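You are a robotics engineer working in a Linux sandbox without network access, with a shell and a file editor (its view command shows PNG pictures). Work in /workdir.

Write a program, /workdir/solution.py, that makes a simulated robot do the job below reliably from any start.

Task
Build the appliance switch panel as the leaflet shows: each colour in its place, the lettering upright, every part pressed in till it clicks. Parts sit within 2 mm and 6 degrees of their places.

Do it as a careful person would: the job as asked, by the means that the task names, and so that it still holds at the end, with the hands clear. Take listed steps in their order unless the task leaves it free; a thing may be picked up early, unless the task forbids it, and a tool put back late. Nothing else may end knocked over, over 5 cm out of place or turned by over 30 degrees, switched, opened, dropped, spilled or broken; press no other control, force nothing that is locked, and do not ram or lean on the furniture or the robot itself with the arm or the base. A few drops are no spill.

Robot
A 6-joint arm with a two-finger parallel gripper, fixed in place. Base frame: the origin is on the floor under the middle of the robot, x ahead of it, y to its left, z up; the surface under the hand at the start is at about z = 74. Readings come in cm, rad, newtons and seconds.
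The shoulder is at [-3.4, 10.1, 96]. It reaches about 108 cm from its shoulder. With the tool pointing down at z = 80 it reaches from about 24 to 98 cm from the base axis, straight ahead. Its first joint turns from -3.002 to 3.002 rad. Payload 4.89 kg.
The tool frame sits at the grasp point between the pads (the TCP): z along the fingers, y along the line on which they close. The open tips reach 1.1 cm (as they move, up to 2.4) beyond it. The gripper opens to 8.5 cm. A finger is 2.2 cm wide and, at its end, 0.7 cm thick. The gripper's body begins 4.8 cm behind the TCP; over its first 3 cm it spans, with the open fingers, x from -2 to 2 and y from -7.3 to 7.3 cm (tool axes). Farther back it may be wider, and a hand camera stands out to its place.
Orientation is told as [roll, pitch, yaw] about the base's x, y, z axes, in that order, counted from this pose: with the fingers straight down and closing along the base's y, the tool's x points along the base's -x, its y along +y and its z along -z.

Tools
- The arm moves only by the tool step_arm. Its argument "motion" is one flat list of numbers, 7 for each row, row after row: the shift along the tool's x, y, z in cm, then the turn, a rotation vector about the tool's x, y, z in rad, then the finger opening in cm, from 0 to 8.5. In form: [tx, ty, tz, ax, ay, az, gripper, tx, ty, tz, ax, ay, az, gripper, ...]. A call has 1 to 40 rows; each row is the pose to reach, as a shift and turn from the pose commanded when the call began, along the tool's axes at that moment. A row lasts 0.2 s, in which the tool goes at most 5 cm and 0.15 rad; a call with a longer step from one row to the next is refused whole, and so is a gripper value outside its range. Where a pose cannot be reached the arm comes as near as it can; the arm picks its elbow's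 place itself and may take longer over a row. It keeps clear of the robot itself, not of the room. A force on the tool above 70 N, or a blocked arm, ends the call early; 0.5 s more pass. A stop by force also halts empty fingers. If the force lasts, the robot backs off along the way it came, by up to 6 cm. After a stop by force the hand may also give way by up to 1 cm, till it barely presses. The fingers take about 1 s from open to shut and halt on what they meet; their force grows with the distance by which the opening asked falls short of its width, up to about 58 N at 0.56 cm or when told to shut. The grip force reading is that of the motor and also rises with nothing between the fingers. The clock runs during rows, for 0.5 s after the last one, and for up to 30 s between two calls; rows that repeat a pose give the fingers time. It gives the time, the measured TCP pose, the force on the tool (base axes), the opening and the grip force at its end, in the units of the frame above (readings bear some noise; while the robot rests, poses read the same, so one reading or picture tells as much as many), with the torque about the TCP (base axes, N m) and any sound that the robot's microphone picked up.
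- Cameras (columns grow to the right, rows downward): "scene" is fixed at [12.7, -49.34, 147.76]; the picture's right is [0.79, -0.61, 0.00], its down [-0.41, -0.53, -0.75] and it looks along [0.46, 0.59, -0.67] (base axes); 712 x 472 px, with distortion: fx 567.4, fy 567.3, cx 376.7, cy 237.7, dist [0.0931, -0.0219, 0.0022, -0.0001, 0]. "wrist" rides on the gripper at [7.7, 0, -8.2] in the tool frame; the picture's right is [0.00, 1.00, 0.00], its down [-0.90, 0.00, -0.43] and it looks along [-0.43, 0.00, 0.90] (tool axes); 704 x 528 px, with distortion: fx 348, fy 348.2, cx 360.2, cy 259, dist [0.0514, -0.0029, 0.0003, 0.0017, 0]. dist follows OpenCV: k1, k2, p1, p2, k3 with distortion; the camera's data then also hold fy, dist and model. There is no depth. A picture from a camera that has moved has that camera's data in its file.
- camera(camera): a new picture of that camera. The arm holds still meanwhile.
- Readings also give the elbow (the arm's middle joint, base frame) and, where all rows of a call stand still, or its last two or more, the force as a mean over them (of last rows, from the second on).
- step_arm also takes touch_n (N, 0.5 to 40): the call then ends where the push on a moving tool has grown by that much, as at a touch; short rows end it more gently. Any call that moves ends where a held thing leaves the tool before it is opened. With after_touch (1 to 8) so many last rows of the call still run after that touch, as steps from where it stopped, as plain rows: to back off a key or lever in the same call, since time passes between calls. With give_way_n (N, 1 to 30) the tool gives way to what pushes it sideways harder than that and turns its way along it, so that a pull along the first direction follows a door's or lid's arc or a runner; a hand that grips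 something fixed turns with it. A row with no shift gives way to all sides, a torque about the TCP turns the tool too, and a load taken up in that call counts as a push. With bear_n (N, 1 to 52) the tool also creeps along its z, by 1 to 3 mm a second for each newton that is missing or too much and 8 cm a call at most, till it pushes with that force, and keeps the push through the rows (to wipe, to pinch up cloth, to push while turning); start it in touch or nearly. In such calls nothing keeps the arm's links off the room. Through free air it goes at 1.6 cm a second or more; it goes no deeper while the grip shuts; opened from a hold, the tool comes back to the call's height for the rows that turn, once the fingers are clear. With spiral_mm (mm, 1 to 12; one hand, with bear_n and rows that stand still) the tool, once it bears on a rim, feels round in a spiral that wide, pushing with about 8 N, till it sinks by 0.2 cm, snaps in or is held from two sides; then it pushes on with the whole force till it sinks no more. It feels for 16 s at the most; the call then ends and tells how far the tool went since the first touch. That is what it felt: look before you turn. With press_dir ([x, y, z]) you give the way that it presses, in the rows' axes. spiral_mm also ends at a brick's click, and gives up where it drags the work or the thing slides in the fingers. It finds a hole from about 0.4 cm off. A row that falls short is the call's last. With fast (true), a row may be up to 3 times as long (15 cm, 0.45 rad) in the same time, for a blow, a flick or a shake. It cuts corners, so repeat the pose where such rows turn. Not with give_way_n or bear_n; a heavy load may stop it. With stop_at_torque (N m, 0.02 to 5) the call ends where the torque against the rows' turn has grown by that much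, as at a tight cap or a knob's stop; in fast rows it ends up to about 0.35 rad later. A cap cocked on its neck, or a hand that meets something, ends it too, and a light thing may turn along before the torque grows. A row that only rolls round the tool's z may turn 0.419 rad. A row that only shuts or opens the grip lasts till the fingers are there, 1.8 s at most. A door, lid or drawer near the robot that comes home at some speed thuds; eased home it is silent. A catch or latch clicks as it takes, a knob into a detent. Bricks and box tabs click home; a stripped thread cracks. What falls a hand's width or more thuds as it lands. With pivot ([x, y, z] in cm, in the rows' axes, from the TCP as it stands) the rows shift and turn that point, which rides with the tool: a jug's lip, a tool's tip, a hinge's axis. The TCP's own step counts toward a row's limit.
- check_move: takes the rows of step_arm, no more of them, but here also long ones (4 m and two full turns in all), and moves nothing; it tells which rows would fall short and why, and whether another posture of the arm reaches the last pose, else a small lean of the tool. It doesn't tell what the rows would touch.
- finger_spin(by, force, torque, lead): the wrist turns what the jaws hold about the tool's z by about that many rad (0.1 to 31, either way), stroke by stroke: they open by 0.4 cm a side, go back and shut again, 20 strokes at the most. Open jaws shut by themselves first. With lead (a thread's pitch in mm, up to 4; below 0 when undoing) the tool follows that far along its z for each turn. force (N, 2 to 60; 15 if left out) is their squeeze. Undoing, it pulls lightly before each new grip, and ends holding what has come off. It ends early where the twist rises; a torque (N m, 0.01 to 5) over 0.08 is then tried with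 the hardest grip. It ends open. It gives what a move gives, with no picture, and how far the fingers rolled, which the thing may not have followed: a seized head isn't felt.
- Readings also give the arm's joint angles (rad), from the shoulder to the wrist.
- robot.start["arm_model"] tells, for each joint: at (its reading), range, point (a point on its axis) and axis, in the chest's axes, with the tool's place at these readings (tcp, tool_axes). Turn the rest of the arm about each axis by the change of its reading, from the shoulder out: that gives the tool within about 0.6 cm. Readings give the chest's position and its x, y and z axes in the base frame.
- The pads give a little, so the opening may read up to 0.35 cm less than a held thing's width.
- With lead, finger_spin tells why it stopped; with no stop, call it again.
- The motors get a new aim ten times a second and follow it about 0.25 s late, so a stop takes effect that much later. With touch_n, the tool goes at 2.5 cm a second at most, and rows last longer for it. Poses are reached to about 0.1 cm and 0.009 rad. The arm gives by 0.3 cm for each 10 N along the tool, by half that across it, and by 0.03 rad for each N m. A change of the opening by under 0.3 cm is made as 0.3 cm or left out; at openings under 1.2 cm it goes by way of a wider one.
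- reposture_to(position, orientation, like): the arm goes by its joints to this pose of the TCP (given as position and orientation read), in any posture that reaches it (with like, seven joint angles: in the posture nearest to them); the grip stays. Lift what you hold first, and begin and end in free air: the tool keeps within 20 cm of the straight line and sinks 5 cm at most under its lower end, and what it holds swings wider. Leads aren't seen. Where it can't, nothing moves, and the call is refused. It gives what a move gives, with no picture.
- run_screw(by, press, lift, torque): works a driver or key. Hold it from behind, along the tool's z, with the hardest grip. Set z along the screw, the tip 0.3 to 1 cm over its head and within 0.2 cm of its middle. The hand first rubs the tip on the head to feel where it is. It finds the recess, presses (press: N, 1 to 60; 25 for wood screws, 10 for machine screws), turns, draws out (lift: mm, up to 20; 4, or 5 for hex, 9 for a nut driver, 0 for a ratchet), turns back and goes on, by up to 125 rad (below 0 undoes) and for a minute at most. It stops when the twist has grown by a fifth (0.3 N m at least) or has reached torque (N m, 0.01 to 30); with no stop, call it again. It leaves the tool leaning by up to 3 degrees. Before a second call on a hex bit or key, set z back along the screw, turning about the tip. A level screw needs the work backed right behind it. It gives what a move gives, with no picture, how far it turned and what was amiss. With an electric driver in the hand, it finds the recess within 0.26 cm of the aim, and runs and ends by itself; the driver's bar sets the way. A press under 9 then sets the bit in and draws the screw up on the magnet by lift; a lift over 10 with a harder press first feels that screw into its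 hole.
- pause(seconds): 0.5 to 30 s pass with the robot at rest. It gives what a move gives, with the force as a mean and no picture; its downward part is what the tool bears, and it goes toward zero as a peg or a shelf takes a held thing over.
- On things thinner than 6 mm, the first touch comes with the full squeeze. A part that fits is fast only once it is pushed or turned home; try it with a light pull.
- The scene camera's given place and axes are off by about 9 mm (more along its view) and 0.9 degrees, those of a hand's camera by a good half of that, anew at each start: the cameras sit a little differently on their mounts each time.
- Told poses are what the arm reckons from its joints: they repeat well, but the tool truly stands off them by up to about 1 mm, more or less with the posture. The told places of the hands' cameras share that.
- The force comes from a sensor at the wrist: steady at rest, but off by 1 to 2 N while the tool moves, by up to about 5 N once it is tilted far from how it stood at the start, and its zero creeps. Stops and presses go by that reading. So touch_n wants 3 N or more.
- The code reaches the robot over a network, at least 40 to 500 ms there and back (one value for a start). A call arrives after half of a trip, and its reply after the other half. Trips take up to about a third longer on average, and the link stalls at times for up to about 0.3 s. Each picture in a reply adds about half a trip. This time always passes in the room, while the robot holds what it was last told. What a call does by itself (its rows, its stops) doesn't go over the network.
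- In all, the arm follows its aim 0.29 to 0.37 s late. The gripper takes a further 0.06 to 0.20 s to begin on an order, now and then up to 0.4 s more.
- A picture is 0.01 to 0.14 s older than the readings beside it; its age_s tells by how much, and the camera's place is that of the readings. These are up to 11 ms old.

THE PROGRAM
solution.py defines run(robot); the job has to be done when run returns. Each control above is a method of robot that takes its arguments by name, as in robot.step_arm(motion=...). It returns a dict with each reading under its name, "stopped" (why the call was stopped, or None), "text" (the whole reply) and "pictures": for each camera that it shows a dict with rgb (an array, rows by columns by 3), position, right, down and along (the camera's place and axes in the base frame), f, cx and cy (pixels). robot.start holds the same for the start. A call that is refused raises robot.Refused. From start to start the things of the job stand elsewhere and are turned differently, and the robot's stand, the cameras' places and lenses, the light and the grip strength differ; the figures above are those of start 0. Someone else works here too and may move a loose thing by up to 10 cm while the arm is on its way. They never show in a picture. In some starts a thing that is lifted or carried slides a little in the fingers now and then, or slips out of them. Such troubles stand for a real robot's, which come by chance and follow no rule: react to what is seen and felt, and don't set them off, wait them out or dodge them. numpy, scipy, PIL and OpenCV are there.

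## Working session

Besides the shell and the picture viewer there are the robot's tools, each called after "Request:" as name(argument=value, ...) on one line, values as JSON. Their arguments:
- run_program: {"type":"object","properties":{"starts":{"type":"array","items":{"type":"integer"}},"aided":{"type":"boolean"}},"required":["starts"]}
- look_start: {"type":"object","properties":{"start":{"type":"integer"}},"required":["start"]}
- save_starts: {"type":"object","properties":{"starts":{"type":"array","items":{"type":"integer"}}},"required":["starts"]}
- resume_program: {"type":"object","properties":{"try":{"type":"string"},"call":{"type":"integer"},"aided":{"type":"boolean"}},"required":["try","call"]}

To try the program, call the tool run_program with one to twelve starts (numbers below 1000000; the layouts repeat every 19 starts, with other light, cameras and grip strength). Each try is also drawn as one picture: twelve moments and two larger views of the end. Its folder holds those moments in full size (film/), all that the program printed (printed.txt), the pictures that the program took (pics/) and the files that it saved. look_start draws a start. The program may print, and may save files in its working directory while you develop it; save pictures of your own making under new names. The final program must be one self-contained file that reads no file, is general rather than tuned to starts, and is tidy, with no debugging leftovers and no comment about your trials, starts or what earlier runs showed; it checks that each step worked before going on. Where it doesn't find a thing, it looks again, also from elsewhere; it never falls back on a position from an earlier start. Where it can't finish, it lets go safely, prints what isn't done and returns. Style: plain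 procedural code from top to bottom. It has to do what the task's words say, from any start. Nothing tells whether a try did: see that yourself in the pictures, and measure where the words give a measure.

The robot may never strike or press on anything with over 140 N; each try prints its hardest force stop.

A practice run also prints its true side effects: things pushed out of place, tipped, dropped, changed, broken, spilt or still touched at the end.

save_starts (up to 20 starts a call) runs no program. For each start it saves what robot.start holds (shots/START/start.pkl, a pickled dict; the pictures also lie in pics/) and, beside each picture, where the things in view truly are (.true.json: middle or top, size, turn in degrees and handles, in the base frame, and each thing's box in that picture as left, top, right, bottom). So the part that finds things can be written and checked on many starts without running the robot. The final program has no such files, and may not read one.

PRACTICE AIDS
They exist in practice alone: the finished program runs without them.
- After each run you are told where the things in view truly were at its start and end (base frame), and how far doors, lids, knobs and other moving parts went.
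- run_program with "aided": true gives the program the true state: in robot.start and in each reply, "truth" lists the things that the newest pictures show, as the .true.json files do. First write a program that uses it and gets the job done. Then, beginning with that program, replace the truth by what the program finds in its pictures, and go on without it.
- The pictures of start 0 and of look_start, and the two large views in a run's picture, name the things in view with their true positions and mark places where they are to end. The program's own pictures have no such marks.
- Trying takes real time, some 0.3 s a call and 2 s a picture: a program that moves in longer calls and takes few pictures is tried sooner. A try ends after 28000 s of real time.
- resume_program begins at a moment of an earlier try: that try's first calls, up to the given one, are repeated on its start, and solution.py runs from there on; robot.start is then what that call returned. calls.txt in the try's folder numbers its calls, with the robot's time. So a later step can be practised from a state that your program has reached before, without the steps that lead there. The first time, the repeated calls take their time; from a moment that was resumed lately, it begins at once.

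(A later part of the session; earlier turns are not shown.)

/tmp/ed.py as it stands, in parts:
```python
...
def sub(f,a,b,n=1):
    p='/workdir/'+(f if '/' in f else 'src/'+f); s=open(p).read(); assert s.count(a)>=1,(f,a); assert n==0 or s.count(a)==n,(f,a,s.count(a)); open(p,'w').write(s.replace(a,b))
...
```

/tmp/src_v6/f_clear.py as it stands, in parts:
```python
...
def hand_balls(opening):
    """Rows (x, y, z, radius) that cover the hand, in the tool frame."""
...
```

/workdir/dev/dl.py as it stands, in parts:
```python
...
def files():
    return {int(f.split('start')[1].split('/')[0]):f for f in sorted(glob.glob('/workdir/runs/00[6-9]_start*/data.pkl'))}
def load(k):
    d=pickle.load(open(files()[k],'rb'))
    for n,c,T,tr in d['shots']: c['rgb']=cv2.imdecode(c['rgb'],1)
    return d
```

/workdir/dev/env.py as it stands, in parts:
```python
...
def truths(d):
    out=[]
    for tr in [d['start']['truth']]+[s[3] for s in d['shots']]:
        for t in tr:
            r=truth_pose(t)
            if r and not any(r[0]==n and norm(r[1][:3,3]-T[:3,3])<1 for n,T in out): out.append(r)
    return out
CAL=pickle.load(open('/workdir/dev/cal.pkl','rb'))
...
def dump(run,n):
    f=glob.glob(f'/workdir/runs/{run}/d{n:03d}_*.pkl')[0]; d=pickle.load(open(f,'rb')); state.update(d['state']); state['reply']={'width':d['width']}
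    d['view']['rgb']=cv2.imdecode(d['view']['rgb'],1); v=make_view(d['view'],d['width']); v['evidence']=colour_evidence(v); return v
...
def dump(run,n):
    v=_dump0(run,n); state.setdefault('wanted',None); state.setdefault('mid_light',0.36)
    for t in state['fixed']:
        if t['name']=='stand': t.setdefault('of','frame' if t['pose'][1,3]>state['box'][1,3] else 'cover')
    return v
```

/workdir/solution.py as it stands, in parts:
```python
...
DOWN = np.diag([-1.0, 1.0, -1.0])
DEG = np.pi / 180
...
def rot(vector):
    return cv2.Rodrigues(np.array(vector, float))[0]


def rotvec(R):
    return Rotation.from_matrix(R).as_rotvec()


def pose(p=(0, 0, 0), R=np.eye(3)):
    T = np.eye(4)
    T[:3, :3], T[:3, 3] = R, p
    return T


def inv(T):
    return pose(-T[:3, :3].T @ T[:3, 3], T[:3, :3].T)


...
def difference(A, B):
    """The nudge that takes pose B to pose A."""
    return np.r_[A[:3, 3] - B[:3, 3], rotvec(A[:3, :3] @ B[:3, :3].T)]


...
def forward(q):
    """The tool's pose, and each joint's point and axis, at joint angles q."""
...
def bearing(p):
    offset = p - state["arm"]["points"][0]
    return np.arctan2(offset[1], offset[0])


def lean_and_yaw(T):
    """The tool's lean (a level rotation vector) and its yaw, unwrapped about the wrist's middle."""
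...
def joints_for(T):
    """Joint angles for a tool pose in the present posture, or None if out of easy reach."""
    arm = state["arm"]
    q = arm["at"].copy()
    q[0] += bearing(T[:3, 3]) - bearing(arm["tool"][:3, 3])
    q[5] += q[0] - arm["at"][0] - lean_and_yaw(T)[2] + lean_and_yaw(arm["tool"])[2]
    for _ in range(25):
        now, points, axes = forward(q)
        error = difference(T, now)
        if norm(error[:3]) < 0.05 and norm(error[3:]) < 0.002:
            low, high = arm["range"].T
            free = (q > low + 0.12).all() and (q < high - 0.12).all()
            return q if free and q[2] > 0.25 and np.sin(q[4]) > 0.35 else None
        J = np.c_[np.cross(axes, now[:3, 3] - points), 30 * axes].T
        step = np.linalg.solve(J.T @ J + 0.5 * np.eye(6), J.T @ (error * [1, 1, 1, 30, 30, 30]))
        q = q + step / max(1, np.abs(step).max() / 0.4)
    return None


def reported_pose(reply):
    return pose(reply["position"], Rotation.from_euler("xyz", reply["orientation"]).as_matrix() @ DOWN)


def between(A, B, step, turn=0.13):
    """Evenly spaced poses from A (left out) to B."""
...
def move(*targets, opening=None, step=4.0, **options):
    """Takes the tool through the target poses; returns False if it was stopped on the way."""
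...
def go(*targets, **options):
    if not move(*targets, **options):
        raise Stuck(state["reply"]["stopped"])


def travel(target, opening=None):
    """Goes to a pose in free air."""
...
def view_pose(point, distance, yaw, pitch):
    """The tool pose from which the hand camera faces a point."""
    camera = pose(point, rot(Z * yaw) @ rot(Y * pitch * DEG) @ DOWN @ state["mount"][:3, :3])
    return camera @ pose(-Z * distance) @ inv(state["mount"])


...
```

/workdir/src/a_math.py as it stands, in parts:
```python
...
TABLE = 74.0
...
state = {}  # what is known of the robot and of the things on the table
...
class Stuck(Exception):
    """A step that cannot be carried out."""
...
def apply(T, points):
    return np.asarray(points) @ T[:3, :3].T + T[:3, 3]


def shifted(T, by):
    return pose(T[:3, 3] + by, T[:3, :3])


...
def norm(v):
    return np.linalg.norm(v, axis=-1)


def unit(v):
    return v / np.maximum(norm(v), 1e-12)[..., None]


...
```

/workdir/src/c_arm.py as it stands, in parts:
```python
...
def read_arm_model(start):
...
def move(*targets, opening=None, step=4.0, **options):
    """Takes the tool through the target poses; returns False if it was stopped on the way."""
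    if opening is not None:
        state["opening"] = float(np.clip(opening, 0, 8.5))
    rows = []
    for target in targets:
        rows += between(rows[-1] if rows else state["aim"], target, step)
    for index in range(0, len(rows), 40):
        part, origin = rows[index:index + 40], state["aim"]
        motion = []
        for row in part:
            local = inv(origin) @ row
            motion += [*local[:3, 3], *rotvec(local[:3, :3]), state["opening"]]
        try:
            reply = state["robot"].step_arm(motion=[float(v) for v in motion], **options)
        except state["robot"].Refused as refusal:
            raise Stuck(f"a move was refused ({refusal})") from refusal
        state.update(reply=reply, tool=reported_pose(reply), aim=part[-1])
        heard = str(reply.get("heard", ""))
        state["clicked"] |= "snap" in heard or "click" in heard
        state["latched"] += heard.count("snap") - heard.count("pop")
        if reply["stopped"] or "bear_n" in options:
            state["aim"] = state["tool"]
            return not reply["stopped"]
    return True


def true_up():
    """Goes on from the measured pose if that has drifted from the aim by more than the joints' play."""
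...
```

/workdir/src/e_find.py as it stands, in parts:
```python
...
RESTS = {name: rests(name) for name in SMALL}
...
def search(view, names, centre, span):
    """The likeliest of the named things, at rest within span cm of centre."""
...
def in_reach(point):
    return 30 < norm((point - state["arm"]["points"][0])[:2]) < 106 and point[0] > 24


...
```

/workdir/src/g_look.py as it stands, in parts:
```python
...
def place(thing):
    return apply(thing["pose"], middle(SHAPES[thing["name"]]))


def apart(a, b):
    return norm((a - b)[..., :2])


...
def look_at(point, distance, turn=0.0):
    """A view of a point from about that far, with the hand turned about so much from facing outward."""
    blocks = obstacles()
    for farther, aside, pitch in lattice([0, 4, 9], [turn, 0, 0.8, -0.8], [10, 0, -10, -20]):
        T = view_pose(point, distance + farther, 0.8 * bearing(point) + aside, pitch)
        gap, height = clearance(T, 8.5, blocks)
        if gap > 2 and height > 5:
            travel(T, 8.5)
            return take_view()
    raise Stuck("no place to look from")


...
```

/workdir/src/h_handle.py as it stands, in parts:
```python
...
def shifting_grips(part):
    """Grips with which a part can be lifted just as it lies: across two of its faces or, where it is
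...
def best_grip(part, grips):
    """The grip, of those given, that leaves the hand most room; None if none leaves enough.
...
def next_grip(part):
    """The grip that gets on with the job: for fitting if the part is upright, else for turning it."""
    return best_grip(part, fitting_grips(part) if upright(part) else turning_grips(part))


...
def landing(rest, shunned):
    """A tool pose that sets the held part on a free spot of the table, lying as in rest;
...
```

```bash
cd /workdir && cat dev/dl.py; ls shots | tr '\n' ' '; cat > /tmp/a.py <<'E'
exec(open('/workdir/dev/env.py').read())
for k in files():
    d=load(k); s=d['start']
    try: read_arm_model(s)
    except Exception as e: s=pickle.load(open(f'/workdir/shots/{k}/start.pkl','rb')); read_arm_model(s)
    ax=state['arm']['points'][0]
    T=truths(d); r=sorted((round(float(apart(t[:3,3],ax)),1),n) for n,t in T); print(k,k%19,ax.round(1),len(r),r[:2],r[-1],'x %.0f..%.0f y %.0f..%.0f'%(min(t[0,3] for n,t in T),max(t[0,3] for n,t in T),min(t[1,3] for n,t in T),max(t[1,3] for n,t in T)),CAL[k][1][:2,3].round(1))
E
python /tmp/a.py
```

```text
import pickle,glob,cv2,numpy as np
def files():
    return {int(f.split('start')[1].split('/')[0]):f for f in sorted(glob.glob('/workdir/runs/00[6-9]_start*/data.pkl'))}
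def load(k):
    d=pickle.load(open(files()[k],'rb'))
    for n,c,T,tr in d['shots']: c['rgb']=cv2.imdecode(c['rgb'],1)
    return d
0 1 10 11 12 13 14 15 16 17 18 2 3 4 5 6 7 8 9 1 1 [ 6.  0. 96.] 16 [(49.2, 'dimmer'), (51.4, 'fan')] (87.0, 'earth block') x 53..90 y -27..46 [72.5 16. ]
5 5 [ 6. -0. 96.] 16 [(39.8, 'grommet'), (44.6, 'dishwasher')] (94.6, 'neutral block') x 43..93 y -42..39 [67.5  1. ]
2 2 [ 6.  0. 96.] 16 [(34.9, 'fuse'), (35.2, 'hob')] (86.1, 'knob') x 39..75 y -27..57 [57.4 11. ]
3 3 [ 6. -0. 96.] 16 [(48.4, 'fan'), (48.4, 'microwave')] (95.5, 'neutral block') x 51..88 y -28..50 [72.5 11. ]
4 4 [ 6.  0. 96.] 16 [(40.3, 'fridge'), (44.7, 'knob')] (88.2, 'earth block') x 44..84 y -34..54 [67.5 11. ]
6 6 [ 6. -0. 96.] 16 [(30.8, 'microwave'), (32.3, 'hob')] (74.1, 'fan') x 36..74 y -38..37 [57.5  6. ]
7 7 [ 6.  0. 96.] 16 [(47.4, 'hob'), (50.4, 'dishwasher')] (93.2, 'oven') x 51..93 y -33..37 [72.5  6. ]
8 8 [ 6.  0. 96.] 16 [(38.0, 'carrier'), (38.9, 'fridge')] (78.7, 'neutral block') x 38..80 y -40..45 [62.5  1. ]
10 10 [ 6.  0. 96.] 16 [(50.8, 'grommet'), (51.3, 'dishwasher')] (86.8, 'cover') x 56..89 y -51..26 [72.5 -4. ]
11 11 [ 6. -0. 96.] 16 [(36.3, 'fan'), (43.1, 'microwave')] (88.2, 'grommet') x 40..86 y -32..46 [67.5 11. ]
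12 12 [ 6.  0. 96.] 16 [(45.4, 'dimmer'), (46.7, 'dishwasher')] (93.3, 'earth block') x 50..88 y -31..53 [67.4 11. ]
13 13 [ 6. -0. 96.] 16 [(29.1, 'fan'), (32.3, 'oven')] (81.2, 'neutral block') x 35..74 y -26..46 [57.5 11. ]
14 14 [ 6. -0. 96.] 16 [(37.1, 'fan'), (38.0, 'microwave')] (83.3, 'knob') x 36..78 y -30..50 [62.6 11.1]
15 15 [ 6.  0. 96.] 16 [(30.1, 'dimmer'), (38.3, 'carrier')] (70.6, 'knob') x 36..75 y -35..36 [57.5  6. ]
16 16 [ 6.  0. 96.] 16 [(36.8, 'fan'), (45.1, 'dishwasher')] (88.7, 'carrier') x 42..85 y -33..61 [67.5 11. ]
17 17 [ 6. -0. 96.] 16 [(49.4, 'oven'), (52.4, 'earth block')] (94.5, 'grommet') x 51..87 y -28..53 [67.6 11. ]
18 18 [ 6. -0. 96.] 16 [(32.7, 'microwave'), (35.0, 'carrier')] (72.3, 'fuse') x 39..74 y -34..41 [57.4 11. ]
19 0 [ 6. -0. 96.] 16 [(39.3, 'carrier'), (44.2, 'fridge')] (91.3, 'knob') x 42..78 y -23..58 [62.5 11. ]
9 9 [ 6.  0. 96.] 16 [(32.2, 'hob'), (40.3, 'dishwasher')] (86.0, 'neutral block') x 35..78 y -39..51 [62.5  5.9]
```

```bash
cd /workdir && python - <<'E'
import cv2,numpy as np
ims=[cv2.imread(f'runs/025_start108/pics/{n:03d}_wrist.png') for n in (21,23,26,420)]
cv2.imwrite('/tmp/o.png',np.vstack([np.hstack(ims[:2]),np.hstack(ims[2:])]))
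E
```

```text
(no output)
```

View /tmp/o.png

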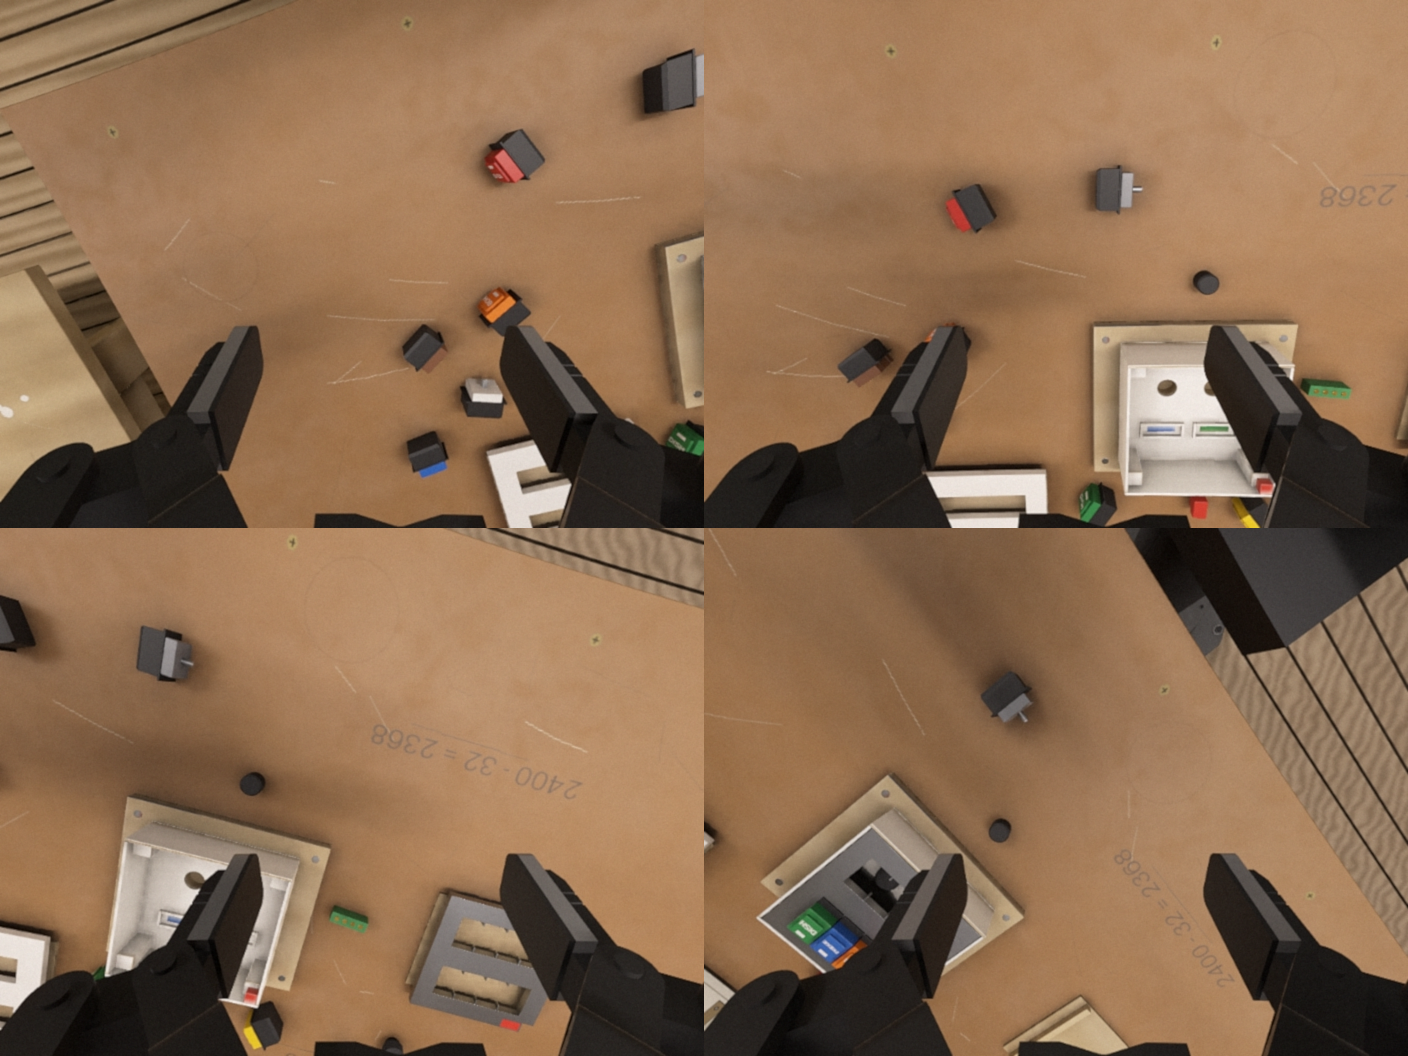

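```bash
cd /workdir && cat src/[a-z]_*.py > solution.py && cat >> solution.py <<'E'

def run(robot):
    tool, picture = reported_pose(robot.start), robot.start["pictures"]["wrist"]
    camera = pose(picture["position"], np.c_[picture["right"], picture["down"], picture["along"]])
    state.update(robot=robot, reply=robot.start, tool=tool, aim=tool, opening=8.5, mount=inv(tool) @ camera,
                 fixed=[], loose=[], held=None, wanted=None, surveys=0, clicked=False, latched=0, mid_light=0.36)
    read_arm_model(robot.start)
    f = open('log.txt', 'w'); np.set_printoptions(precision=2, suppress=True)
    print(state['arm']['range'], file=f)
    travel(pose((42, 0, 90), DOWN))
    rng = np.random.default_rng(0); n = 0
    while n < 150:
        r, b = rng.uniform(17, 38), rng.uniform(-0.7, 0.7); p = np.array([6 + r * np.cos(b), r * np.sin(b), 76])
        kind = rng.integers(3); a = rng.uniform(0, 6.28)
        if kind == 0: T = pose(p, rot(Z * a) @ DOWN)
        elif kind == 1: T = pose(p, rot(rot(Z * a) @ Y * rng.uniform(25, 57) * DEG) @ rot(Z * (a + np.pi * rng.integers(2))) @ DOWN)
        else: T = view_pose(p, rng.choice([20, 34]), 0.8 * bearing(p) + rng.choice([0, .9, -.9, 1.3, -1.3]), rng.choice([10, 0, -10]))
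        q = joints_for(T)
        if q is None: continue
        n += 1; motion = []
        for row in between(state['aim'], T, 12, 0.5):
            local = inv(state['aim']) @ row; motion += [*local[:3, 3], *rotvec(local[:3, :3]), 5]
        J = forward(q)[1]
        try: text = robot.check_move(motion=[float(v) for v in motion])['text']
        except robot.Refused as e: text = 'REFUSED ' + str(e)
        print(kind, 'r %.0f' % r, 'wrist r %.1f' % apart(J[5], J[0]), 'q', q, text[:330].replace('\n', ' '), file=f, flush=True)
E
```

```text
(no output)
```

Request:
run_program(starts=[13], aided=true)

```text
start 13: the program ran to its end; ended at 69 s after 151 calls; force stops 0; side effects: none; picture: runs/026_start13/film.png
truly, at the start (base frame, cm): cable grommet middle [71.4, 34.7, 75.0], turned -127.0 degrees; cable grommet middle [74.0, 29.1, 75.0], turned 69.0 degrees; earth terminal block middle [56.0, 25.0, 74.7], turned -96.0 degrees; neutral terminal block middle [73.0, 45.8, 74.7], turned -168.0 degrees; grid frame middle [56.5, 41.0, 75.6], turned -90.0 degrees; oven switch module middle [36.4, -10.4, 75.2], turned 115.0 degrees; hob switch module middle [50.2, -14.2, 75.2], turned 28.0 degrees; fridge switch module middle [64.6, -25.7, 75.2], turned -172.0 degrees; dishwasher switch module middle [71.1, 1.2, 75.2], turned 59.0 degrees; dimmer module middle [59.0, -18.1, 75.2], turned -20.0 degrees; fan module middle [34.9, 3.2, 75.2], turned -91.0 degrees; microwave switch module middle [71.8, 19.2, 75.2], turned 126.0 degrees; fuse module middle [52.0, -22.4, 75.2], turned -146.0 degrees; cover plate middle [73.5, -12.0, 75.6], turned -90.0 degrees; fuse carrier middle [71.1, 12.9, 74.9], turned 88.0 degrees; control knob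 middle [44.2, 12.0, 74.7], turned -64.0 degrees
truly, at the end (base frame, cm): cable grommet middle [71.4, 34.7, 75.0], turned -127.0 degrees; cable grommet middle [74.0, 29.1, 75.0], turned 69.0 degrees; earth terminal block middle [56.0, 25.0, 74.7], turned -96.0 degrees; neutral terminal block middle [73.0, 45.8, 74.7], turned -168.0 degrees; grid frame middle [56.5, 41.0, 75.6], turned -90.0 degrees; oven switch module middle [36.4, -10.4, 75.2], turned 115.0 degrees; hob switch module middle [50.2, -14.2, 75.2], turned 28.0 degrees; fridge switch module middle [64.6, -25.7, 75.2], turned -172.0 degrees; dishwasher switch module middle [71.1, 1.2, 75.2], turned 59.0 degrees; dimmer module middle [59.0, -18.1, 75.2], turned -20.0 degrees; fan module middle [34.9, 3.2, 75.2], turned -91.0 degrees; microwave switch module middle [71.8, 19.2, 75.2], turned 126.0 degrees; fuse module middle [52.0, -22.4, 75.2], turned -146.0 degrees; cover plate middle [73.5, -12.0, 75.6], turned -90.0 degrees; fuse carrier middle [71.1, 12.9, 74.9], turned 88.0 degrees; control knob middle [44.2, 12.0, 74.7], turned -64.0 degrees
```

```bash
cd /workdir && d=$(ls -d runs/026_*); head -9 $d/log.txt | cut -c1-300; tail -n +7 $d/log.txt | sed 's/.*\] //' | sed 's/[0-9.]\+/N/g' | cut -c1-160 | sort | uniq -c | sort -rn | head
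```

```text
[[-2.97  2.97]
 [-1.66  1.95]
 [ 0.03  2.86]
 [-1.15  4.76]
 [-2.97  2.97]
 [-3.05  3.05]]
0 r 30 wrist r 30.4 q [-0.78  0.16  2.71  2.87  1.57 -0.88] every row is in reach
0 r 34 wrist r 34.1 q [0.18 0.22 2.61 2.83 1.57 2.65] every row is in reach
1 r 32 wrist r 34.9 q [-0.57  0.23  2.5   2.36  1.33 -2.6 ] every row is in reach
    132 every row is in reach
     10 rad about the base axes)
      4 would fall short: row N (row N: joint N at its end (N is at the shoulder); short by N cm and N rad; another posture of the arm reaches the last pose)
      3 would fall short: row N, N (row N: joint N at its end (N is at the shoulder); short by N cm and N rad; another posture of the arm reaches the last pose)
      1 would fall short: row N, N, N, N (row N: the arm would meet the robot's body; short by N cm and N rad; another posture of the arm reaches the last pose)
```

```bash
cd /workdir && d=$(ls -d runs/026_*); tail -n +7 $d/log.txt | grep -v "every row" | cut -c1-290; echo; tail -n +7 $d/log.txt | grep "every row" | sort -k6 -n | head -24 | cut -c1-70
```

```text
1 r 25 wrist r 33.6 q [-0.86  0.32  2.39  2.07  1.82  2.83] would fall short: row 7, 8 (row 7: joint 6 at its end (1 is at the shoulder); short by 0.6 cm and 0.995 rad; another posture of the arm reaches the last pose)
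1 r 38 wrist r 32.2 q [ 0.66  0.9   2.63  4.15  2.21 -2.44] would fall short: row 4, 5, 6, 7 (row 4: the arm would meet the robot's body; short by 1.3 cm and 0.157 rad; another posture of the arm reaches the last pose)
2 r 17 wrist r 17.4 q [ 0.02 -1.08  2.48  1.4   1.57  0.92] would fall short: row 3 (row 3: the arm would meet the robot's body; short by 3.4 cm and 0.105 rad; no clear posture reaches the last pose from here; it does with the tool turned by [-0.157, 0.209, 0.0] rad about the base axes)
2 r 19 wrist r 14.3 q [-0.43 -1.32  2.56  1.38  1.67  0.58] would fall short: row 3 (row 3: the arm would meet the robot's body; short by 5.6 cm and 0.244 rad; no clear posture reaches the last pose from here; it does with the tool turned by [-0.14, 0.227, -0.052] rad about the base axes)
2 r 19 wrist r 19.2 q [-1.23 -0.94  2.48  1.37  1.51 -2.77] would fall short: row 4 (row 4: the arm would meet the robot's body; short by 1.9 cm and 0.14 rad; no clear posture reaches the last pose from here; it does with the tool turned by [-0.262, 0.017, 0.0] rad about the base axes)
0 r 37 wrist r 37.5 q [-0.91  0.27  2.51  2.79  1.57  2.53] would fall short: row 7 (row 7: joint 6 at its end (1 is at the shoulder); short by 0.5 cm and 0.681 rad; another posture of the arm reaches the last pose)
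0 r 34 wrist r 34.3 q [-0.55  0.22  2.6   2.83  1.57  2.8 ] would fall short: row 7 (row 7: joint 6 at its end (1 is at the shoulder); short by 0.2 cm and 0.419 rad; another posture of the arm reaches the last pose)
0 r 33 wrist r 33.0 q [-0.96  0.2   2.64  2.84  1.57  2.72] would fall short: row 7, 8 (row 7: joint 6 at its end (1 is at the shoulder); short by 0.5 cm and 0.89 rad; another posture of the arm reaches the last pose)
2 r 21 wrist r 23.0 q [-0.12 -0.59  2.69  1.94  1.53  0.25] would fall short: row 2 (row 2: the arm would meet the robot's body; short by 0.4 cm and 0.0 rad; no clear posture reaches the last pose from here; it does with the tool turned by [-0.244, 0.087, 0.052] rad about the base axes)
1 r 30 wrist r 38.7 q [-0.44  0.39  2.25  2.    1.79  2.87] would fall short: row 7 (row 7: joint 6 at its end (1 is at the shoulder); short by 0.2 cm and 0.419 rad; another posture of the arm reaches the last pose)
2 r 20 wrist r 22.6 q [-1.28 -0.59  2.69  1.93  1.56  0.04] would fall short: row 3 (row 3: the arm would meet the robot's body; short by 1.1 cm and 0.07 rad; no clear posture reaches the last pose from here; it does with the tool turned by [-0.07, 0.244, 0.052] rad about the base axes)
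2 r 24 wrist r 16.9 q [-0.33 -1.11  2.48  1.37  1.57 -0.77] would fall short: row 3 (row 3: the arm would meet the robot's body; short by 2.8 cm and 0.052 rad; no clear posture reaches the last pose from here; it does with the tool turned by [-0.244, -0.105, 0.0] rad about the base axes)
1 r 33 wrist r 39.0 q [-0.65  0.32  2.32  2.2   1.68  2.91] would fall short: row 8 (row 8: joint 6 at its end (1 is at the shoulder); short by 0.2 cm and 0.349 rad; another posture of the arm reaches the last pose)
2 r 19 wrist r 14.3 q [-1.56 -1.3   2.47  1.17  1.57 -0.11] would fall short: row 3 (row 3: the arm would meet the robot's body; short by 2.3 cm and 0.14 rad; no clear posture reaches the last pose from here; it does with the tool turned by [-0.035, 0.262, 0.0] rad about the base axes)
2 r 23 wrist r 15.9 q [-0.91 -1.17  2.48  1.3   1.57 -0.98] would fall short: row 2 (row 2: the arm would meet the robot's body; short by 3.0 cm and 0.017 rad; no clear posture reaches the last pose from here; it does with the tool turned by [-0.262, -0.017, 0.0] rad about the base axes)
1 r 27 wrist r 37.3 q [-0.92  0.45  2.23  1.85  1.82  2.92] would fall short: row 7, 8 (row 7: joint 6 at its end (1 is at the shoulder); short by 0.6 cm and 0.942 rad; another posture of the arm reaches the last pose)
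1 r 35 wrist r 28.9 q [0.03 0.99 2.71 4.36 2.13 0.61] would fall short: row 3 (row 3: the arm would meet the robot's body; short by 1.8 cm and 0.14 rad; no clear posture reaches the last pose from here; it does with the tool turned by [-0.122, 0.122, -0.192] rad about the base axes)
2 r 19 wrist r 16.0 q [-2.1  -1.15  2.49  1.18  1.51 -2.77] would fall short: row 2, 3 (row 2: the arm would meet the robot's body; short by 3.1 cm and 0.07 rad; no clear posture reaches the last pose from here; it does with the tool turned by [0.035, 0.262, 0.035] rad about the base axes)

2 r 18 wrist r 18.2 q [-0.46 -0.97  2.42  1.27  1.55  0.14] every row 
2 r 19 wrist r 19.0 q [-0.02 -0.95  2.47  1.57  1.74 -1.86] every row 
2 r 20 wrist r 19.0 q [-0.56 -0.96  2.54  1.64  1.73  1.2 ] every row 
2 r 27 wrist r 19.9 q [-0.07 -0.95  2.47  1.52  1.57 -0.58] every row 
2 r 25 wrist r 20.9 q [-0.98 -0.9   2.46  1.57  1.57  0.33] every row 
2 r 21 wrist r 21.9 q [-0.25 -0.68  2.72  1.89  1.48  0.55] every row 
2 r 22 wrist r 22.0 q [-1.45 -0.69  2.74  1.93  1.45 -2.36] every row 
2 r 35 wrist r 22.0 q [-1.32 -0.92  2.54  1.73  1.43 -0.9 ] every row 
2 r 35 wrist r 22.1 q [-1.47 -0.91  2.54  1.73  1.43 -0.94] every row 
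2 r 23 wrist r 22.4 q [-1.14 -0.82  2.45  1.63  1.57 -2.28] every row 
2 r 23 wrist r 22.6 q [-0.96 -0.77  2.43  1.65  1.74 -1.54] every row 
2 r 23 wrist r 22.9 q [-0.21 -0.73  2.38  1.49  1.66 -0.5 ] every row 
2 r 25 wrist r 23.9 q [-0.09 -0.56  2.73  2.16  1.57 -0.49] every row 
2 r 24 wrist r 24.1 q [-0.95 -0.55  2.72  2.17  1.57  0.66] every row 
2 r 25 wrist r 24.1 q [-0.83 -0.56  2.72  2.17  1.57 -0.64] every row 
2 r 28 wrist r 25.1 q [-0.35 -0.53  2.73  2.2   1.4  -1.6 ] every row 
2 r 32 wrist r 25.1 q [-0.3  -0.71  2.42  1.71  1.57 -0.5 ] every row 
2 r 25 wrist r 25.2 q [-0.6  -0.69  2.37  1.55  1.46  0.69] every row 
2 r 26 wrist r 25.3 q [-0.71 -0.49  2.7   2.21  1.57  0.33] every row 
2 r 24 wrist r 25.4 q [ 0.15 -0.43  2.69  2.26  1.75 -1.55] every row 
2 r 29 wrist r 25.6 q [-0.2  -0.69  2.42  1.73  1.57  0.59] every row 
2 r 24 wrist r 25.8 q [-0.3  -0.41  2.69  2.29  1.74 -1.63] every row 
2 r 26 wrist r 25.9 q [-0.03 -0.46  2.69  2.23  1.57  0.88] every row 
2 r 26 wrist r 26.2 q [-0.33 -0.64  2.4   1.79  1.74 -1.75] every row 
```

```bash
cd /workdir && cat src/[a-z]_*.py | sed 's/free = (q > low + 0.12).all() and (q < high - 0.12).all()/free = (q > low + 0.03).all() and (q < high - 0.03).all()/' > solution.py && cat >> solution.py <<'E'

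def run(robot):
    import pickle
    tool, picture = reported_pose(robot.start), robot.start["pictures"]["wrist"]
    camera = pose(picture["position"], np.c_[picture["right"], picture["down"], picture["along"]])
    state.update(robot=robot, reply=robot.start, tool=tool, aim=tool, opening=8.5, mount=inv(tool) @ camera,
                 fixed=[], loose=[], held=None, wanted=None, surveys=0, clicked=False, latched=0, mid_light=0.36)
    read_arm_model(robot.start)
    f = open('log.txt', 'w'); np.set_printoptions(precision=2, suppress=True)
    go(pose((50, 0, 100), rot(Z * 1.6) @ DOWN))
    T = pose((50, 0, 100), rot(Z * -2.4) @ DOWN); print(move(T), difference(state['tool'], T), state['reply']['text'][:600], file=f)
    go(pose((46, 0, 95), rot(Z * -0.3) @ DOWN))
    rng = np.random.default_rng(1); out = []
    while len(out) < 700:
        r, b = rng.uniform(17, 50), rng.uniform(-0.9, 0.9); p = np.array([6 + r * np.cos(b), r * np.sin(b), rng.choice([76, 81])])
        kind = rng.choice([0, 1, 1, 1, 2, 2]); a = rng.uniform(0, 6.28)
        if kind == 0: T = pose(p, rot(Z * a) @ DOWN)
        elif kind == 1: T = pose(p, rot(rot(Z * a) @ Y * rng.uniform(15, 57) * DEG) @ rot(Z * (a + np.pi * rng.integers(2))) @ DOWN)
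        else: T = view_pose(p * [1, 1, 0] + Z * 75, rng.choice([20, 24, 34]), 0.8 * bearing(p) + rng.choice([0, .9, -.9, 1.3, -1.3]), rng.choice([10, 0, -10, -20]))
        q = joints_for(T)
        if q is None or abs(lean_and_yaw(T)[2] + 0.3) > 2.9: continue
        J = forward(q)[1]
        if apart(J[3:], J[0]).min() > 36: continue
        motion = []
        for row in between(state['aim'], T, 12, 0.5):
            local = inv(state['aim']) @ row; motion += [*local[:3, 3], *rotvec(local[:3, :3]), 5]
        try: text = robot.check_move(motion=[float(v) for v in motion])['text']
        except robot.Refused as e: text = 'REFUSED ' + str(e)
        out.append((kind, T, q, J, len(motion) // 7, text))
    pickle.dump((state['arm'], out), open('reach.pkl', 'wb'))
    T = pose((22, 0, 100), DOWN); print(move(T, T), difference(state['tool'], T), {k: v for k, v in state['reply'].items() if k != 'pictures'}, file=f)
E
```

```text
(no output)
```

Request:
run_program(starts=[13], aided=true)

```text
start 13: the program ran to its end; ended at 321 s after 704 calls; force stops 0; side effects: none; picture: runs/027_start13/film.png
truly, at the start (base frame, cm): cable grommet middle [71.4, 34.7, 75.0], turned -127.0 degrees; cable grommet middle [74.0, 29.1, 75.0], turned 69.0 degrees; earth terminal block middle [56.0, 25.0, 74.7], turned -96.0 degrees; neutral terminal block middle [73.0, 45.8, 74.7], turned -168.0 degrees; grid frame middle [56.5, 41.0, 75.6], turned -90.0 degrees; oven switch module middle [36.4, -10.4, 75.2], turned 115.0 degrees; hob switch module middle [50.2, -14.2, 75.2], turned 28.0 degrees; fridge switch module middle [64.6, -25.7, 75.2], turned -172.0 degrees; dishwasher switch module middle [71.1, 1.2, 75.2], turned 59.0 degrees; dimmer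 module middle [59.0, -18.1, 75.2], turned -20.0 degrees; fan module middle [34.9, 3.2, 75.2], turned -91.0 degrees; microwave switch module middle [71.8, 19.2, 75.2], turned 126.0 degrees; fuse module middle [52.0, -22.4, 75.2], turned -146.0 degrees; cover plate middle [73.5, -12.0, 75.6], turned -90.0 degrees; fuse carrier middle [71.1, 12.9, 74.9], turned 88.0 degrees; control knob middle [44.2, 12.0, 74.7], turned -64.0 degrees
truly, at the end (base frame, cm): cable grommet middle [71.4, 34.7, 75.0], turned -127.0 degrees; cable grommet middle [74.0, 29.1, 75.0], turned 69.0 degrees; earth terminal block middle [56.0, 25.0, 74.7], turned -96.0 degrees; neutral terminal block middle [73.0, 45.8, 74.7], turned -168.0 degrees; grid frame middle [56.5, 41.0, 75.6], turned -90.0 degrees; oven switch module middle [36.4, -10.4, 75.2], turned 115.0 degrees; hob switch module middle [50.2, -14.2, 75.2], turned 28.0 degrees; fridge switch module middle [64.6, -25.7, 75.2], turned -172.0 degrees; dishwasher switch module middle [71.1, 1.2, 75.2], turned 59.0 degrees; dimmer module middle [59.0, -18.1, 75.2], turned -20.0 degrees; fan module middle [34.9, 3.2, 75.2], turned -91.0 degrees; microwave switch module middle [71.8, 19.2, 75.2], turned 126.0 degrees; fuse module middle [52.0, -22.4, 75.2], turned -146.0 degrees; cover plate middle [73.5, -12.0, 75.6], turned -90.0 degrees; fuse carrier middle [71.1, 12.9, 74.9], turned 88.0 degrees; control knob middle [44.2, 12.0, 74.7], turned -64.0 degrees
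```

```bash
cd /workdir && d=$(ls -d runs/027_*); cut -c1-1300 $d/log.txt; cat > /tmp/a.py <<E
exec(open('/workdir/dev/env.py').read())
import re
arm,out=pickle.load(open('$d/reach.pkl','rb')); state['arm']=arm; print(arm['points'])
im=np.full((900,1400,3),255,np.uint8); import collections; C=collections.Counter()
for kind,T,q,J,n,text in out:
    m=re.match(r'would fall short: row ([\d, ]+)',text); rows=[int(x) for x in m.group(1).split(',')] if m else []
    bad=n in rows; why=re.search(r'row \d+: ([^;]*)',text); C[(int(kind),bad,bool(rows),why and re.sub(r'\(.*','',why.group(1)))]+=1
    for i,k in enumerate((3,4,5)):
        r=apart(J[k],J[0]); cv2.circle(im,(int(i*460+(r-10)*11),int(880-(J[k][2]-80)*14)),4,(0,0,255) if bad else (0,160,255) if rows else (0,160,0),-1 if rows else 1)
for i in range(3):
    for r in range(10,51,5): cv2.line(im,(i*460+(r-10)*11,0),(i*460+(r-10)*11,900),(200,200,200)); cv2.putText(im,str(r),(i*460+(r-10)*11,12),0,.4,(0,0,0))
for z in range(80,141,10): cv2.putText(im,str(z),(0,880-(z-80)*14),0,.4,(0,0,0))
cv2.imwrite('/tmp/o.png',im)
for k,v in sorted(C.items(),key=str): print(k,v)
E
python /tmp/a.py
```

```text
True [ 0.04 -0.05 -0.01 -0.    0.    0.  ] time: 10.8
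position: [50.04, -0.05, 99.99]
orientation: [0.0, -0.002, -2.4]
wrist_force: [-0.1, 0.2, -0.1]
torque: [-0.05, -0.02, -0.01]
width: 8.52
gripper_force: 0.1
joint angles: [-0.309, -0.108, 0.0, 2.047, 1.937, 1.573, 2.091]
elbow: [1.79, 2.11, 138.21]
joints allow a turn about the tool's z of: [0.873, -5.061]
chest position: [-0.01, -0.01, 96.0]
chest axes: [[1.0, 0.0, 0.0], [0.0, 1.0, 0.0], [0.0, 0.0, 1.0]]
True [ 2.46 -0.01 -0.55  0.   -0.   -0.03] {'stopped': None, 'text': "time: 321.2\nposition: [24.46, -0.01, 99.45]\norientation: [0.003, -0.002, -0.033]\nwrist_force: [0.9, -0.7, -0.2]\ntorque: [0.1, 0.13, 0.0]\nwidth: 8.52\ngripper_force: 0.0\njoint angles: [-0.82, -1.021, 0.0, 2.452, 1.431, 1.567, -0.789]\nelbow: [-18.2, 27.0, 118.22]\nout of reach, approached as far as the arm can: row 7 (row 7: the arm would meet the robot's body; short by 2.5 cm and 0.035 rad)\njoints allow a turn about the tool's z of: [1.571, 0.0]\nchest position: [-0.01, -0.01, 96.0]\nchest axes: [[1.0, 0.0, 0.0], [0.0, 1.0, 0.0], [0.0, 0.0, 1.0]]", 'time': 321.2, 'position': [24.46, -0.01, 99.45], 'orientation': [0.003, -0.002, -0.033], 'wrist_force': [0.9, -0.7, -0.2], 'torque': [0.1, 0.13, 0.0], 'width': 8.52, 'gripper_force': 0.0, 'joint angles': [-0.82, -1.021, 0.0, 2.452, 1.431, 1.567, -0.789], 'elbow': [-18.2, 27.0, 118.22], 'out of reach, approached as far as the arm can': "row 7 (row 7: the arm would meet the robot's body; short by 2.5 cm and 0.035 rad)", "joints allow a turn about the tool's z of": [1.571, 0.0], 'chest position': [-0.01, -0.01, 96.0], 'chest axes': [[1.0, 0.0, 0.0], [0.0, 1.0, 0.0], [0.0, 0.0, 1.0]], 'truth': [{'name': 'cable grommet', 'centre': [71.4, 34.7, 75.0], 'size': [2.5,
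[[  5.99  -0.01  96.  ]
 [ 16.63   8.78  96.  ]
 [  5.14   2.12 138.44]
 [ 29.74 -27.65 131.69]
 [ 39.53 -19.56 131.69]
 [ 45.9  -27.27 121.7 ]]
(0, False, False, None) 93
(0, True, True, "the arm would meet the robot's body") 12
(1, False, False, None) 235
(1, True, True, "the arm would meet the robot's body") 21
(2, False, False, None) 294
(2, True, True, "the arm would meet the robot's body") 45
```

View /tmp/o.png

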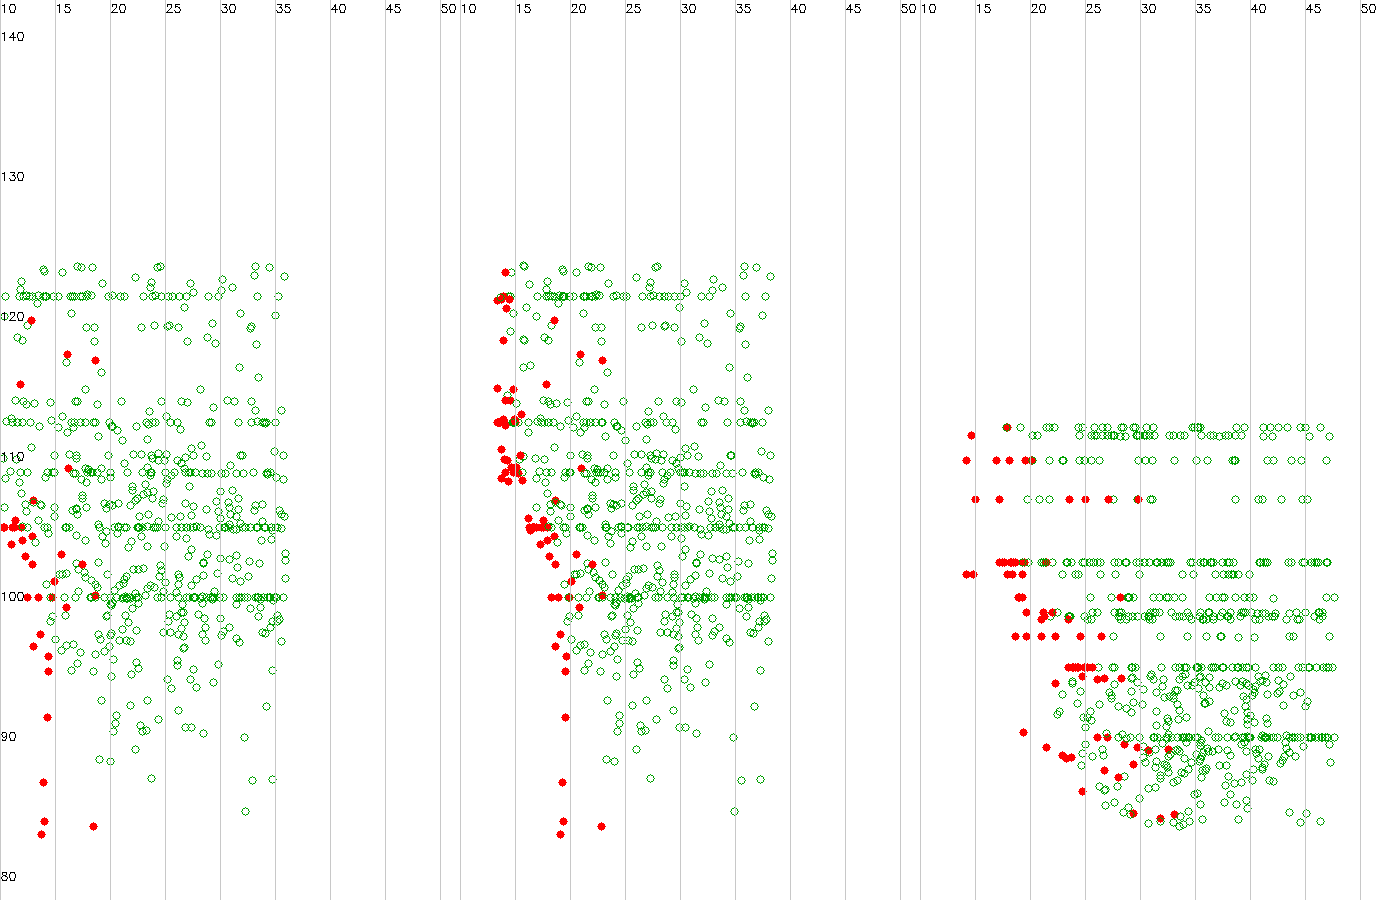

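```bash
cd /workdir && cat > /tmp/a.py <<'E'
exec(open('/workdir/dev/env.py').read())
arm,out=pickle.load(open('runs/027_start13/reach.pkl','rb')); state['arm']=arm
R=[]
for kind,T,q,J,n,text in out:
    bad='short' in text; H=hand_balls(5); P=apply(T,H[:,:3])
    col=np.linspace(J[0]-Z*25,J[0]+Z*3,15); up=np.linspace(J[1],J[1]+(J[2]-J[0])-(J[2]-J[0])@unit(J[1]-J[0])*unit(J[1]-J[0]),15)
    dc=(norm(P[:,None]-col)-H[:,3:]).min(); du=(norm(P[:,None]-up)-H[:,3:]).min()
    dw=norm(J[4:,None]-up).min()
    R.append((bad,kind,apart(J[4],J[0]),apart(J[5],J[0]),apart(T[:3,3],J[0]),dc,du,dw,*q[1:5]))
R=np.array(R); np.set_printoptions(precision=2)
B=R[R[:,0]==1]; print(B[B[:,2]>19.7]); G=R[R[:,0]==0]
print('good percentiles');print(np.percentile(G[G[:,2]>19.7],[0,1,3,10],axis=0)); print(np.percentile(G[G[:,2]>19.7],[97,99,100],axis=0))
for nm,ok in (('J4>23.2',R[:,2]>23.2),('J4>20.2',R[:,2]>20.2),('J4>20.2,du>9',(R[:,2]>20.2)&(R[:,6]>9)),('du>10',(R[:,2]>20.2)&(R[:,6]>10)),('du>12',(R[:,2]>20.2)&(R[:,6]>12))): print(nm,'bad passed',int((ok&(R[:,0]==1)).sum()),'good lost',int((~ok&(R[:,0]==0)).sum()))
E
python /tmp/a.py
```

```text
[[ 1.    1.   22.82 31.87 38.21 22.95 12.66 20.24  1.    2.6   4.3   2.26]
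 [ 1.    1.   22.02 23.   21.95 14.39  9.93 17.23  0.04  2.69  1.79  1.23]
 [ 1.    1.   22.99 24.73 20.43 15.52 14.14 17.71  0.17  2.67  2.11  1.39]
 [ 1.    2.   22.96 29.84 27.92 22.08 21.62 25.25 -0.39  2.44  2.    1.92]
 [ 1.    1.   19.92 26.73 27.71 19.7  17.11 14.14  0.12  2.77  2.48  1.15]
 [ 1.    1.   20.1  23.28 17.03 14.04 17.22 14.68  0.05  2.76  2.43  1.84]
 [ 1.    2.   20.98 27.13 24.52 19.53 18.49 24.26 -0.48  2.47  1.9   1.91]
 [ 1.    2.   21.04 28.2  27.12 20.44 20.36 19.33 -0.28  2.63  2.36  1.92]
 [ 1.    1.   20.56 21.54 20.43 12.95  5.92 15.84 -0.04  2.72  1.78  1.29]
 [ 1.    1.   20.89 29.43 31.43 22.45 18.56 15.14  0.18  2.75  2.67  1.11]]
good percentiles
[[ 0.    0.   19.79 23.85 17.18 11.68  8.19 13.63 -0.57  1.98  1.64  0.63]
 [ 0.    0.   19.94 25.1  18.67 14.68 12.95 14.87 -0.51  2.05  1.69  0.85]
 [ 0.    0.   20.59 26.84 20.86 16.41 15.14 16.09 -0.46  2.14  1.81  0.98]
 [ 0.    0.   21.72 29.24 26.83 20.3  18.27 18.62 -0.29  2.22  1.93  1.22]]
[[ 0.    2.   37.68 46.58 47.55 39.63 35.13 33.    0.62  2.72  3.55  2.31]
 [ 0.    2.   38.21 47.22 48.86 40.21 36.49 34.74  0.75  2.75  3.74  2.45]
 [ 0.    2.   38.4  47.7  49.96 40.85 38.02 35.99  0.85  2.79  4.26  2.5 ]]
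J4>23.2 bad passed 0 good lost 178
J4>20.2 bad passed 8 good lost 93
J4>20.2,du>9 bad passed 7 good lost 94
du>10 bad passed 6 good lost 94
du>12 bad passed 6 good lost 97
```

```bash
cd /workdir && cat > /tmp/e6.py <<'E'
exec(open('/tmp/ed.py').read())
sub('c_arm.py','''            free = (q > low + 0.12).all() and (q < high - 0.12).all()
            return q if free and q[2] > 0.25 and np.sin(q[4]) > 0.35 else None''','''            free = (q > low + 0.08).all() and (q < high - 0.08).all() and q[2] > 0.25 and np.sin(q[4]) > 0.35
            off_body = norm((points[4] - points[0])[:2]) > 23.2
            return q if free and off_body else None''')
sub('c_arm.py','''            return not reply["stopped"]
    return True''','''            return not reply["stopped"]
        if "out of reach" in reply["text"] and norm(difference(state["aim"], state["tool"]) * [1, 1, 1, 9, 9, 9]) > 0.5:
            state["aim"] = state["tool"]
            raise Stuck("the arm does not reach there")
    return True''')
sub('e_find.py','return 30 < norm((point - state["arm"]["points"][0])[:2]) < 106 and point[0] > 24','return norm((point - state["arm"]["points"][0])[:2]) < 106 and point[0] > 20')
sub('g_look.py','[10, 0, -10, -20]):','[10, 0, -10, -20, 25, 40]):')
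E
python /tmp/e6.py; cat > dev/t16.py <<'E'
"""kinematic check of look, grip and set-down for parts anywhere on the table"""
exec(open('/workdir/dev/env.py').read())
import collections
v=dump('024_start51',15); base=dict(state); fixed=[t for t in state['fixed'] if t['name'] in ('box',)]
def move(*t,opening=None,**k):
    state['aim']=state['tool']=t[-1]
    if opening is not None: state['opening']=opening; state['reply']={'width':opening}
    return True
def take_view(): return None
rng=np.random.default_rng(int(sys.argv[3]) if len(sys.argv)>3 else 0); C=collections.defaultdict(collections.Counter)
lo,hi=map(float,sys.argv[1:3])
if lo>60: state['box']=shifted(state['box'],X*15); fixed=[{'name':'box','pose':state['box']}]
for i in range(150):
    r,b=rng.uniform(lo,hi),rng.uniform(-0.6,0.6); p=np.array([6+r*np.cos(b),r*np.sin(b),TABLE])
    if p[0]<22 or apart(p,state['box'][:3,3])<16: continue
    name=rng.choice(['fan','oven','oven','knob','grommet','carrier','earth block'])
    part={'name':name,'pose':pose(p,rot(Z*rng.uniform(0,6.28)))@RESTS[name][0][0]}
    state.update(fixed=fixed,loose=[part],held=None,reply={'width':8.5}); state['aim']=state['tool']=pose(state['box'][:3,3]+Z*14,rot(Z*1.57*rng.choice([-1,1]))@DOWN)
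    step='look'
    try:
        look_at(place(part),20); step='grip'
        g=next_grip(part); how='direct'
        if g is None: g=best_grip(part,shifting_grips(part)); how='shift'
        if g is None: raise Stuck('none')
        step='approach'; up=unit(Z-g['tool'][:3,1]*g['tool'][2,1]); travel(shifted(g['tool'],5*up),g['opening'])
        move(shifted(g['tool'],4*Z),opening=g['width']); state.update(loose=[],held={**part,'pose':inv(g['tool'])@g['part']}); step='carry'
        if 'rest' in g: travel(shifted(landing(g['rest'],[]),4.5*Z))
        else: travel(pose(state['box'][:3,3]+Z*14,rot(Z*1.57)@DOWN))
        res=how
    except Stuck as e: res=f'FAIL {step} {name} {e}'
    C[int(r//3*3)][res]+=1
for k in sorted(C): print(k,dict(C[k]))
E
time python dev/t16.py 18 42
```

```text
18 {'shift': 8, 'direct': 3, 'FAIL grip oven none': 1, 'FAIL carry oven no free way': 1}
21 {'direct': 4, 'shift': 11}
24 {'shift': 15}
27 {'shift': 14, 'direct': 1}
30 {'direct': 8, 'shift': 15}
33 {'direct': 20, 'shift': 3}
36 {'direct': 16, 'shift': 2}
39 {'shift': 1, 'direct': 17}
real	0m55.759s
user	0m55.545s
sys	0m0.088s
```

```bash
cd /workdir && time python dev/t16.py 84 105; grep -l "out of reach" runs/*/calls.txt | head
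```

```text
84 {'shift': 7, 'direct': 15}
87 {'shift': 2, 'direct': 8}
90 {'shift': 11, 'direct': 8}
93 {'shift': 20, 'direct': 7}
96 {'FAIL approach oven no free way': 1, 'shift': 19, 'direct': 1}
99 {'shift': 23, 'FAIL grip carrier none': 2, 'direct': 2}
102 {'shift': 13, 'FAIL grip fan none': 4, 'FAIL grip earth block none': 1, 'FAIL grip carrier none': 3, 'FAIL grip grommet none': 1, 'FAIL grip oven none': 2}
real	3m50.391s
user	3m49.641s
sys	0m0.172s
```

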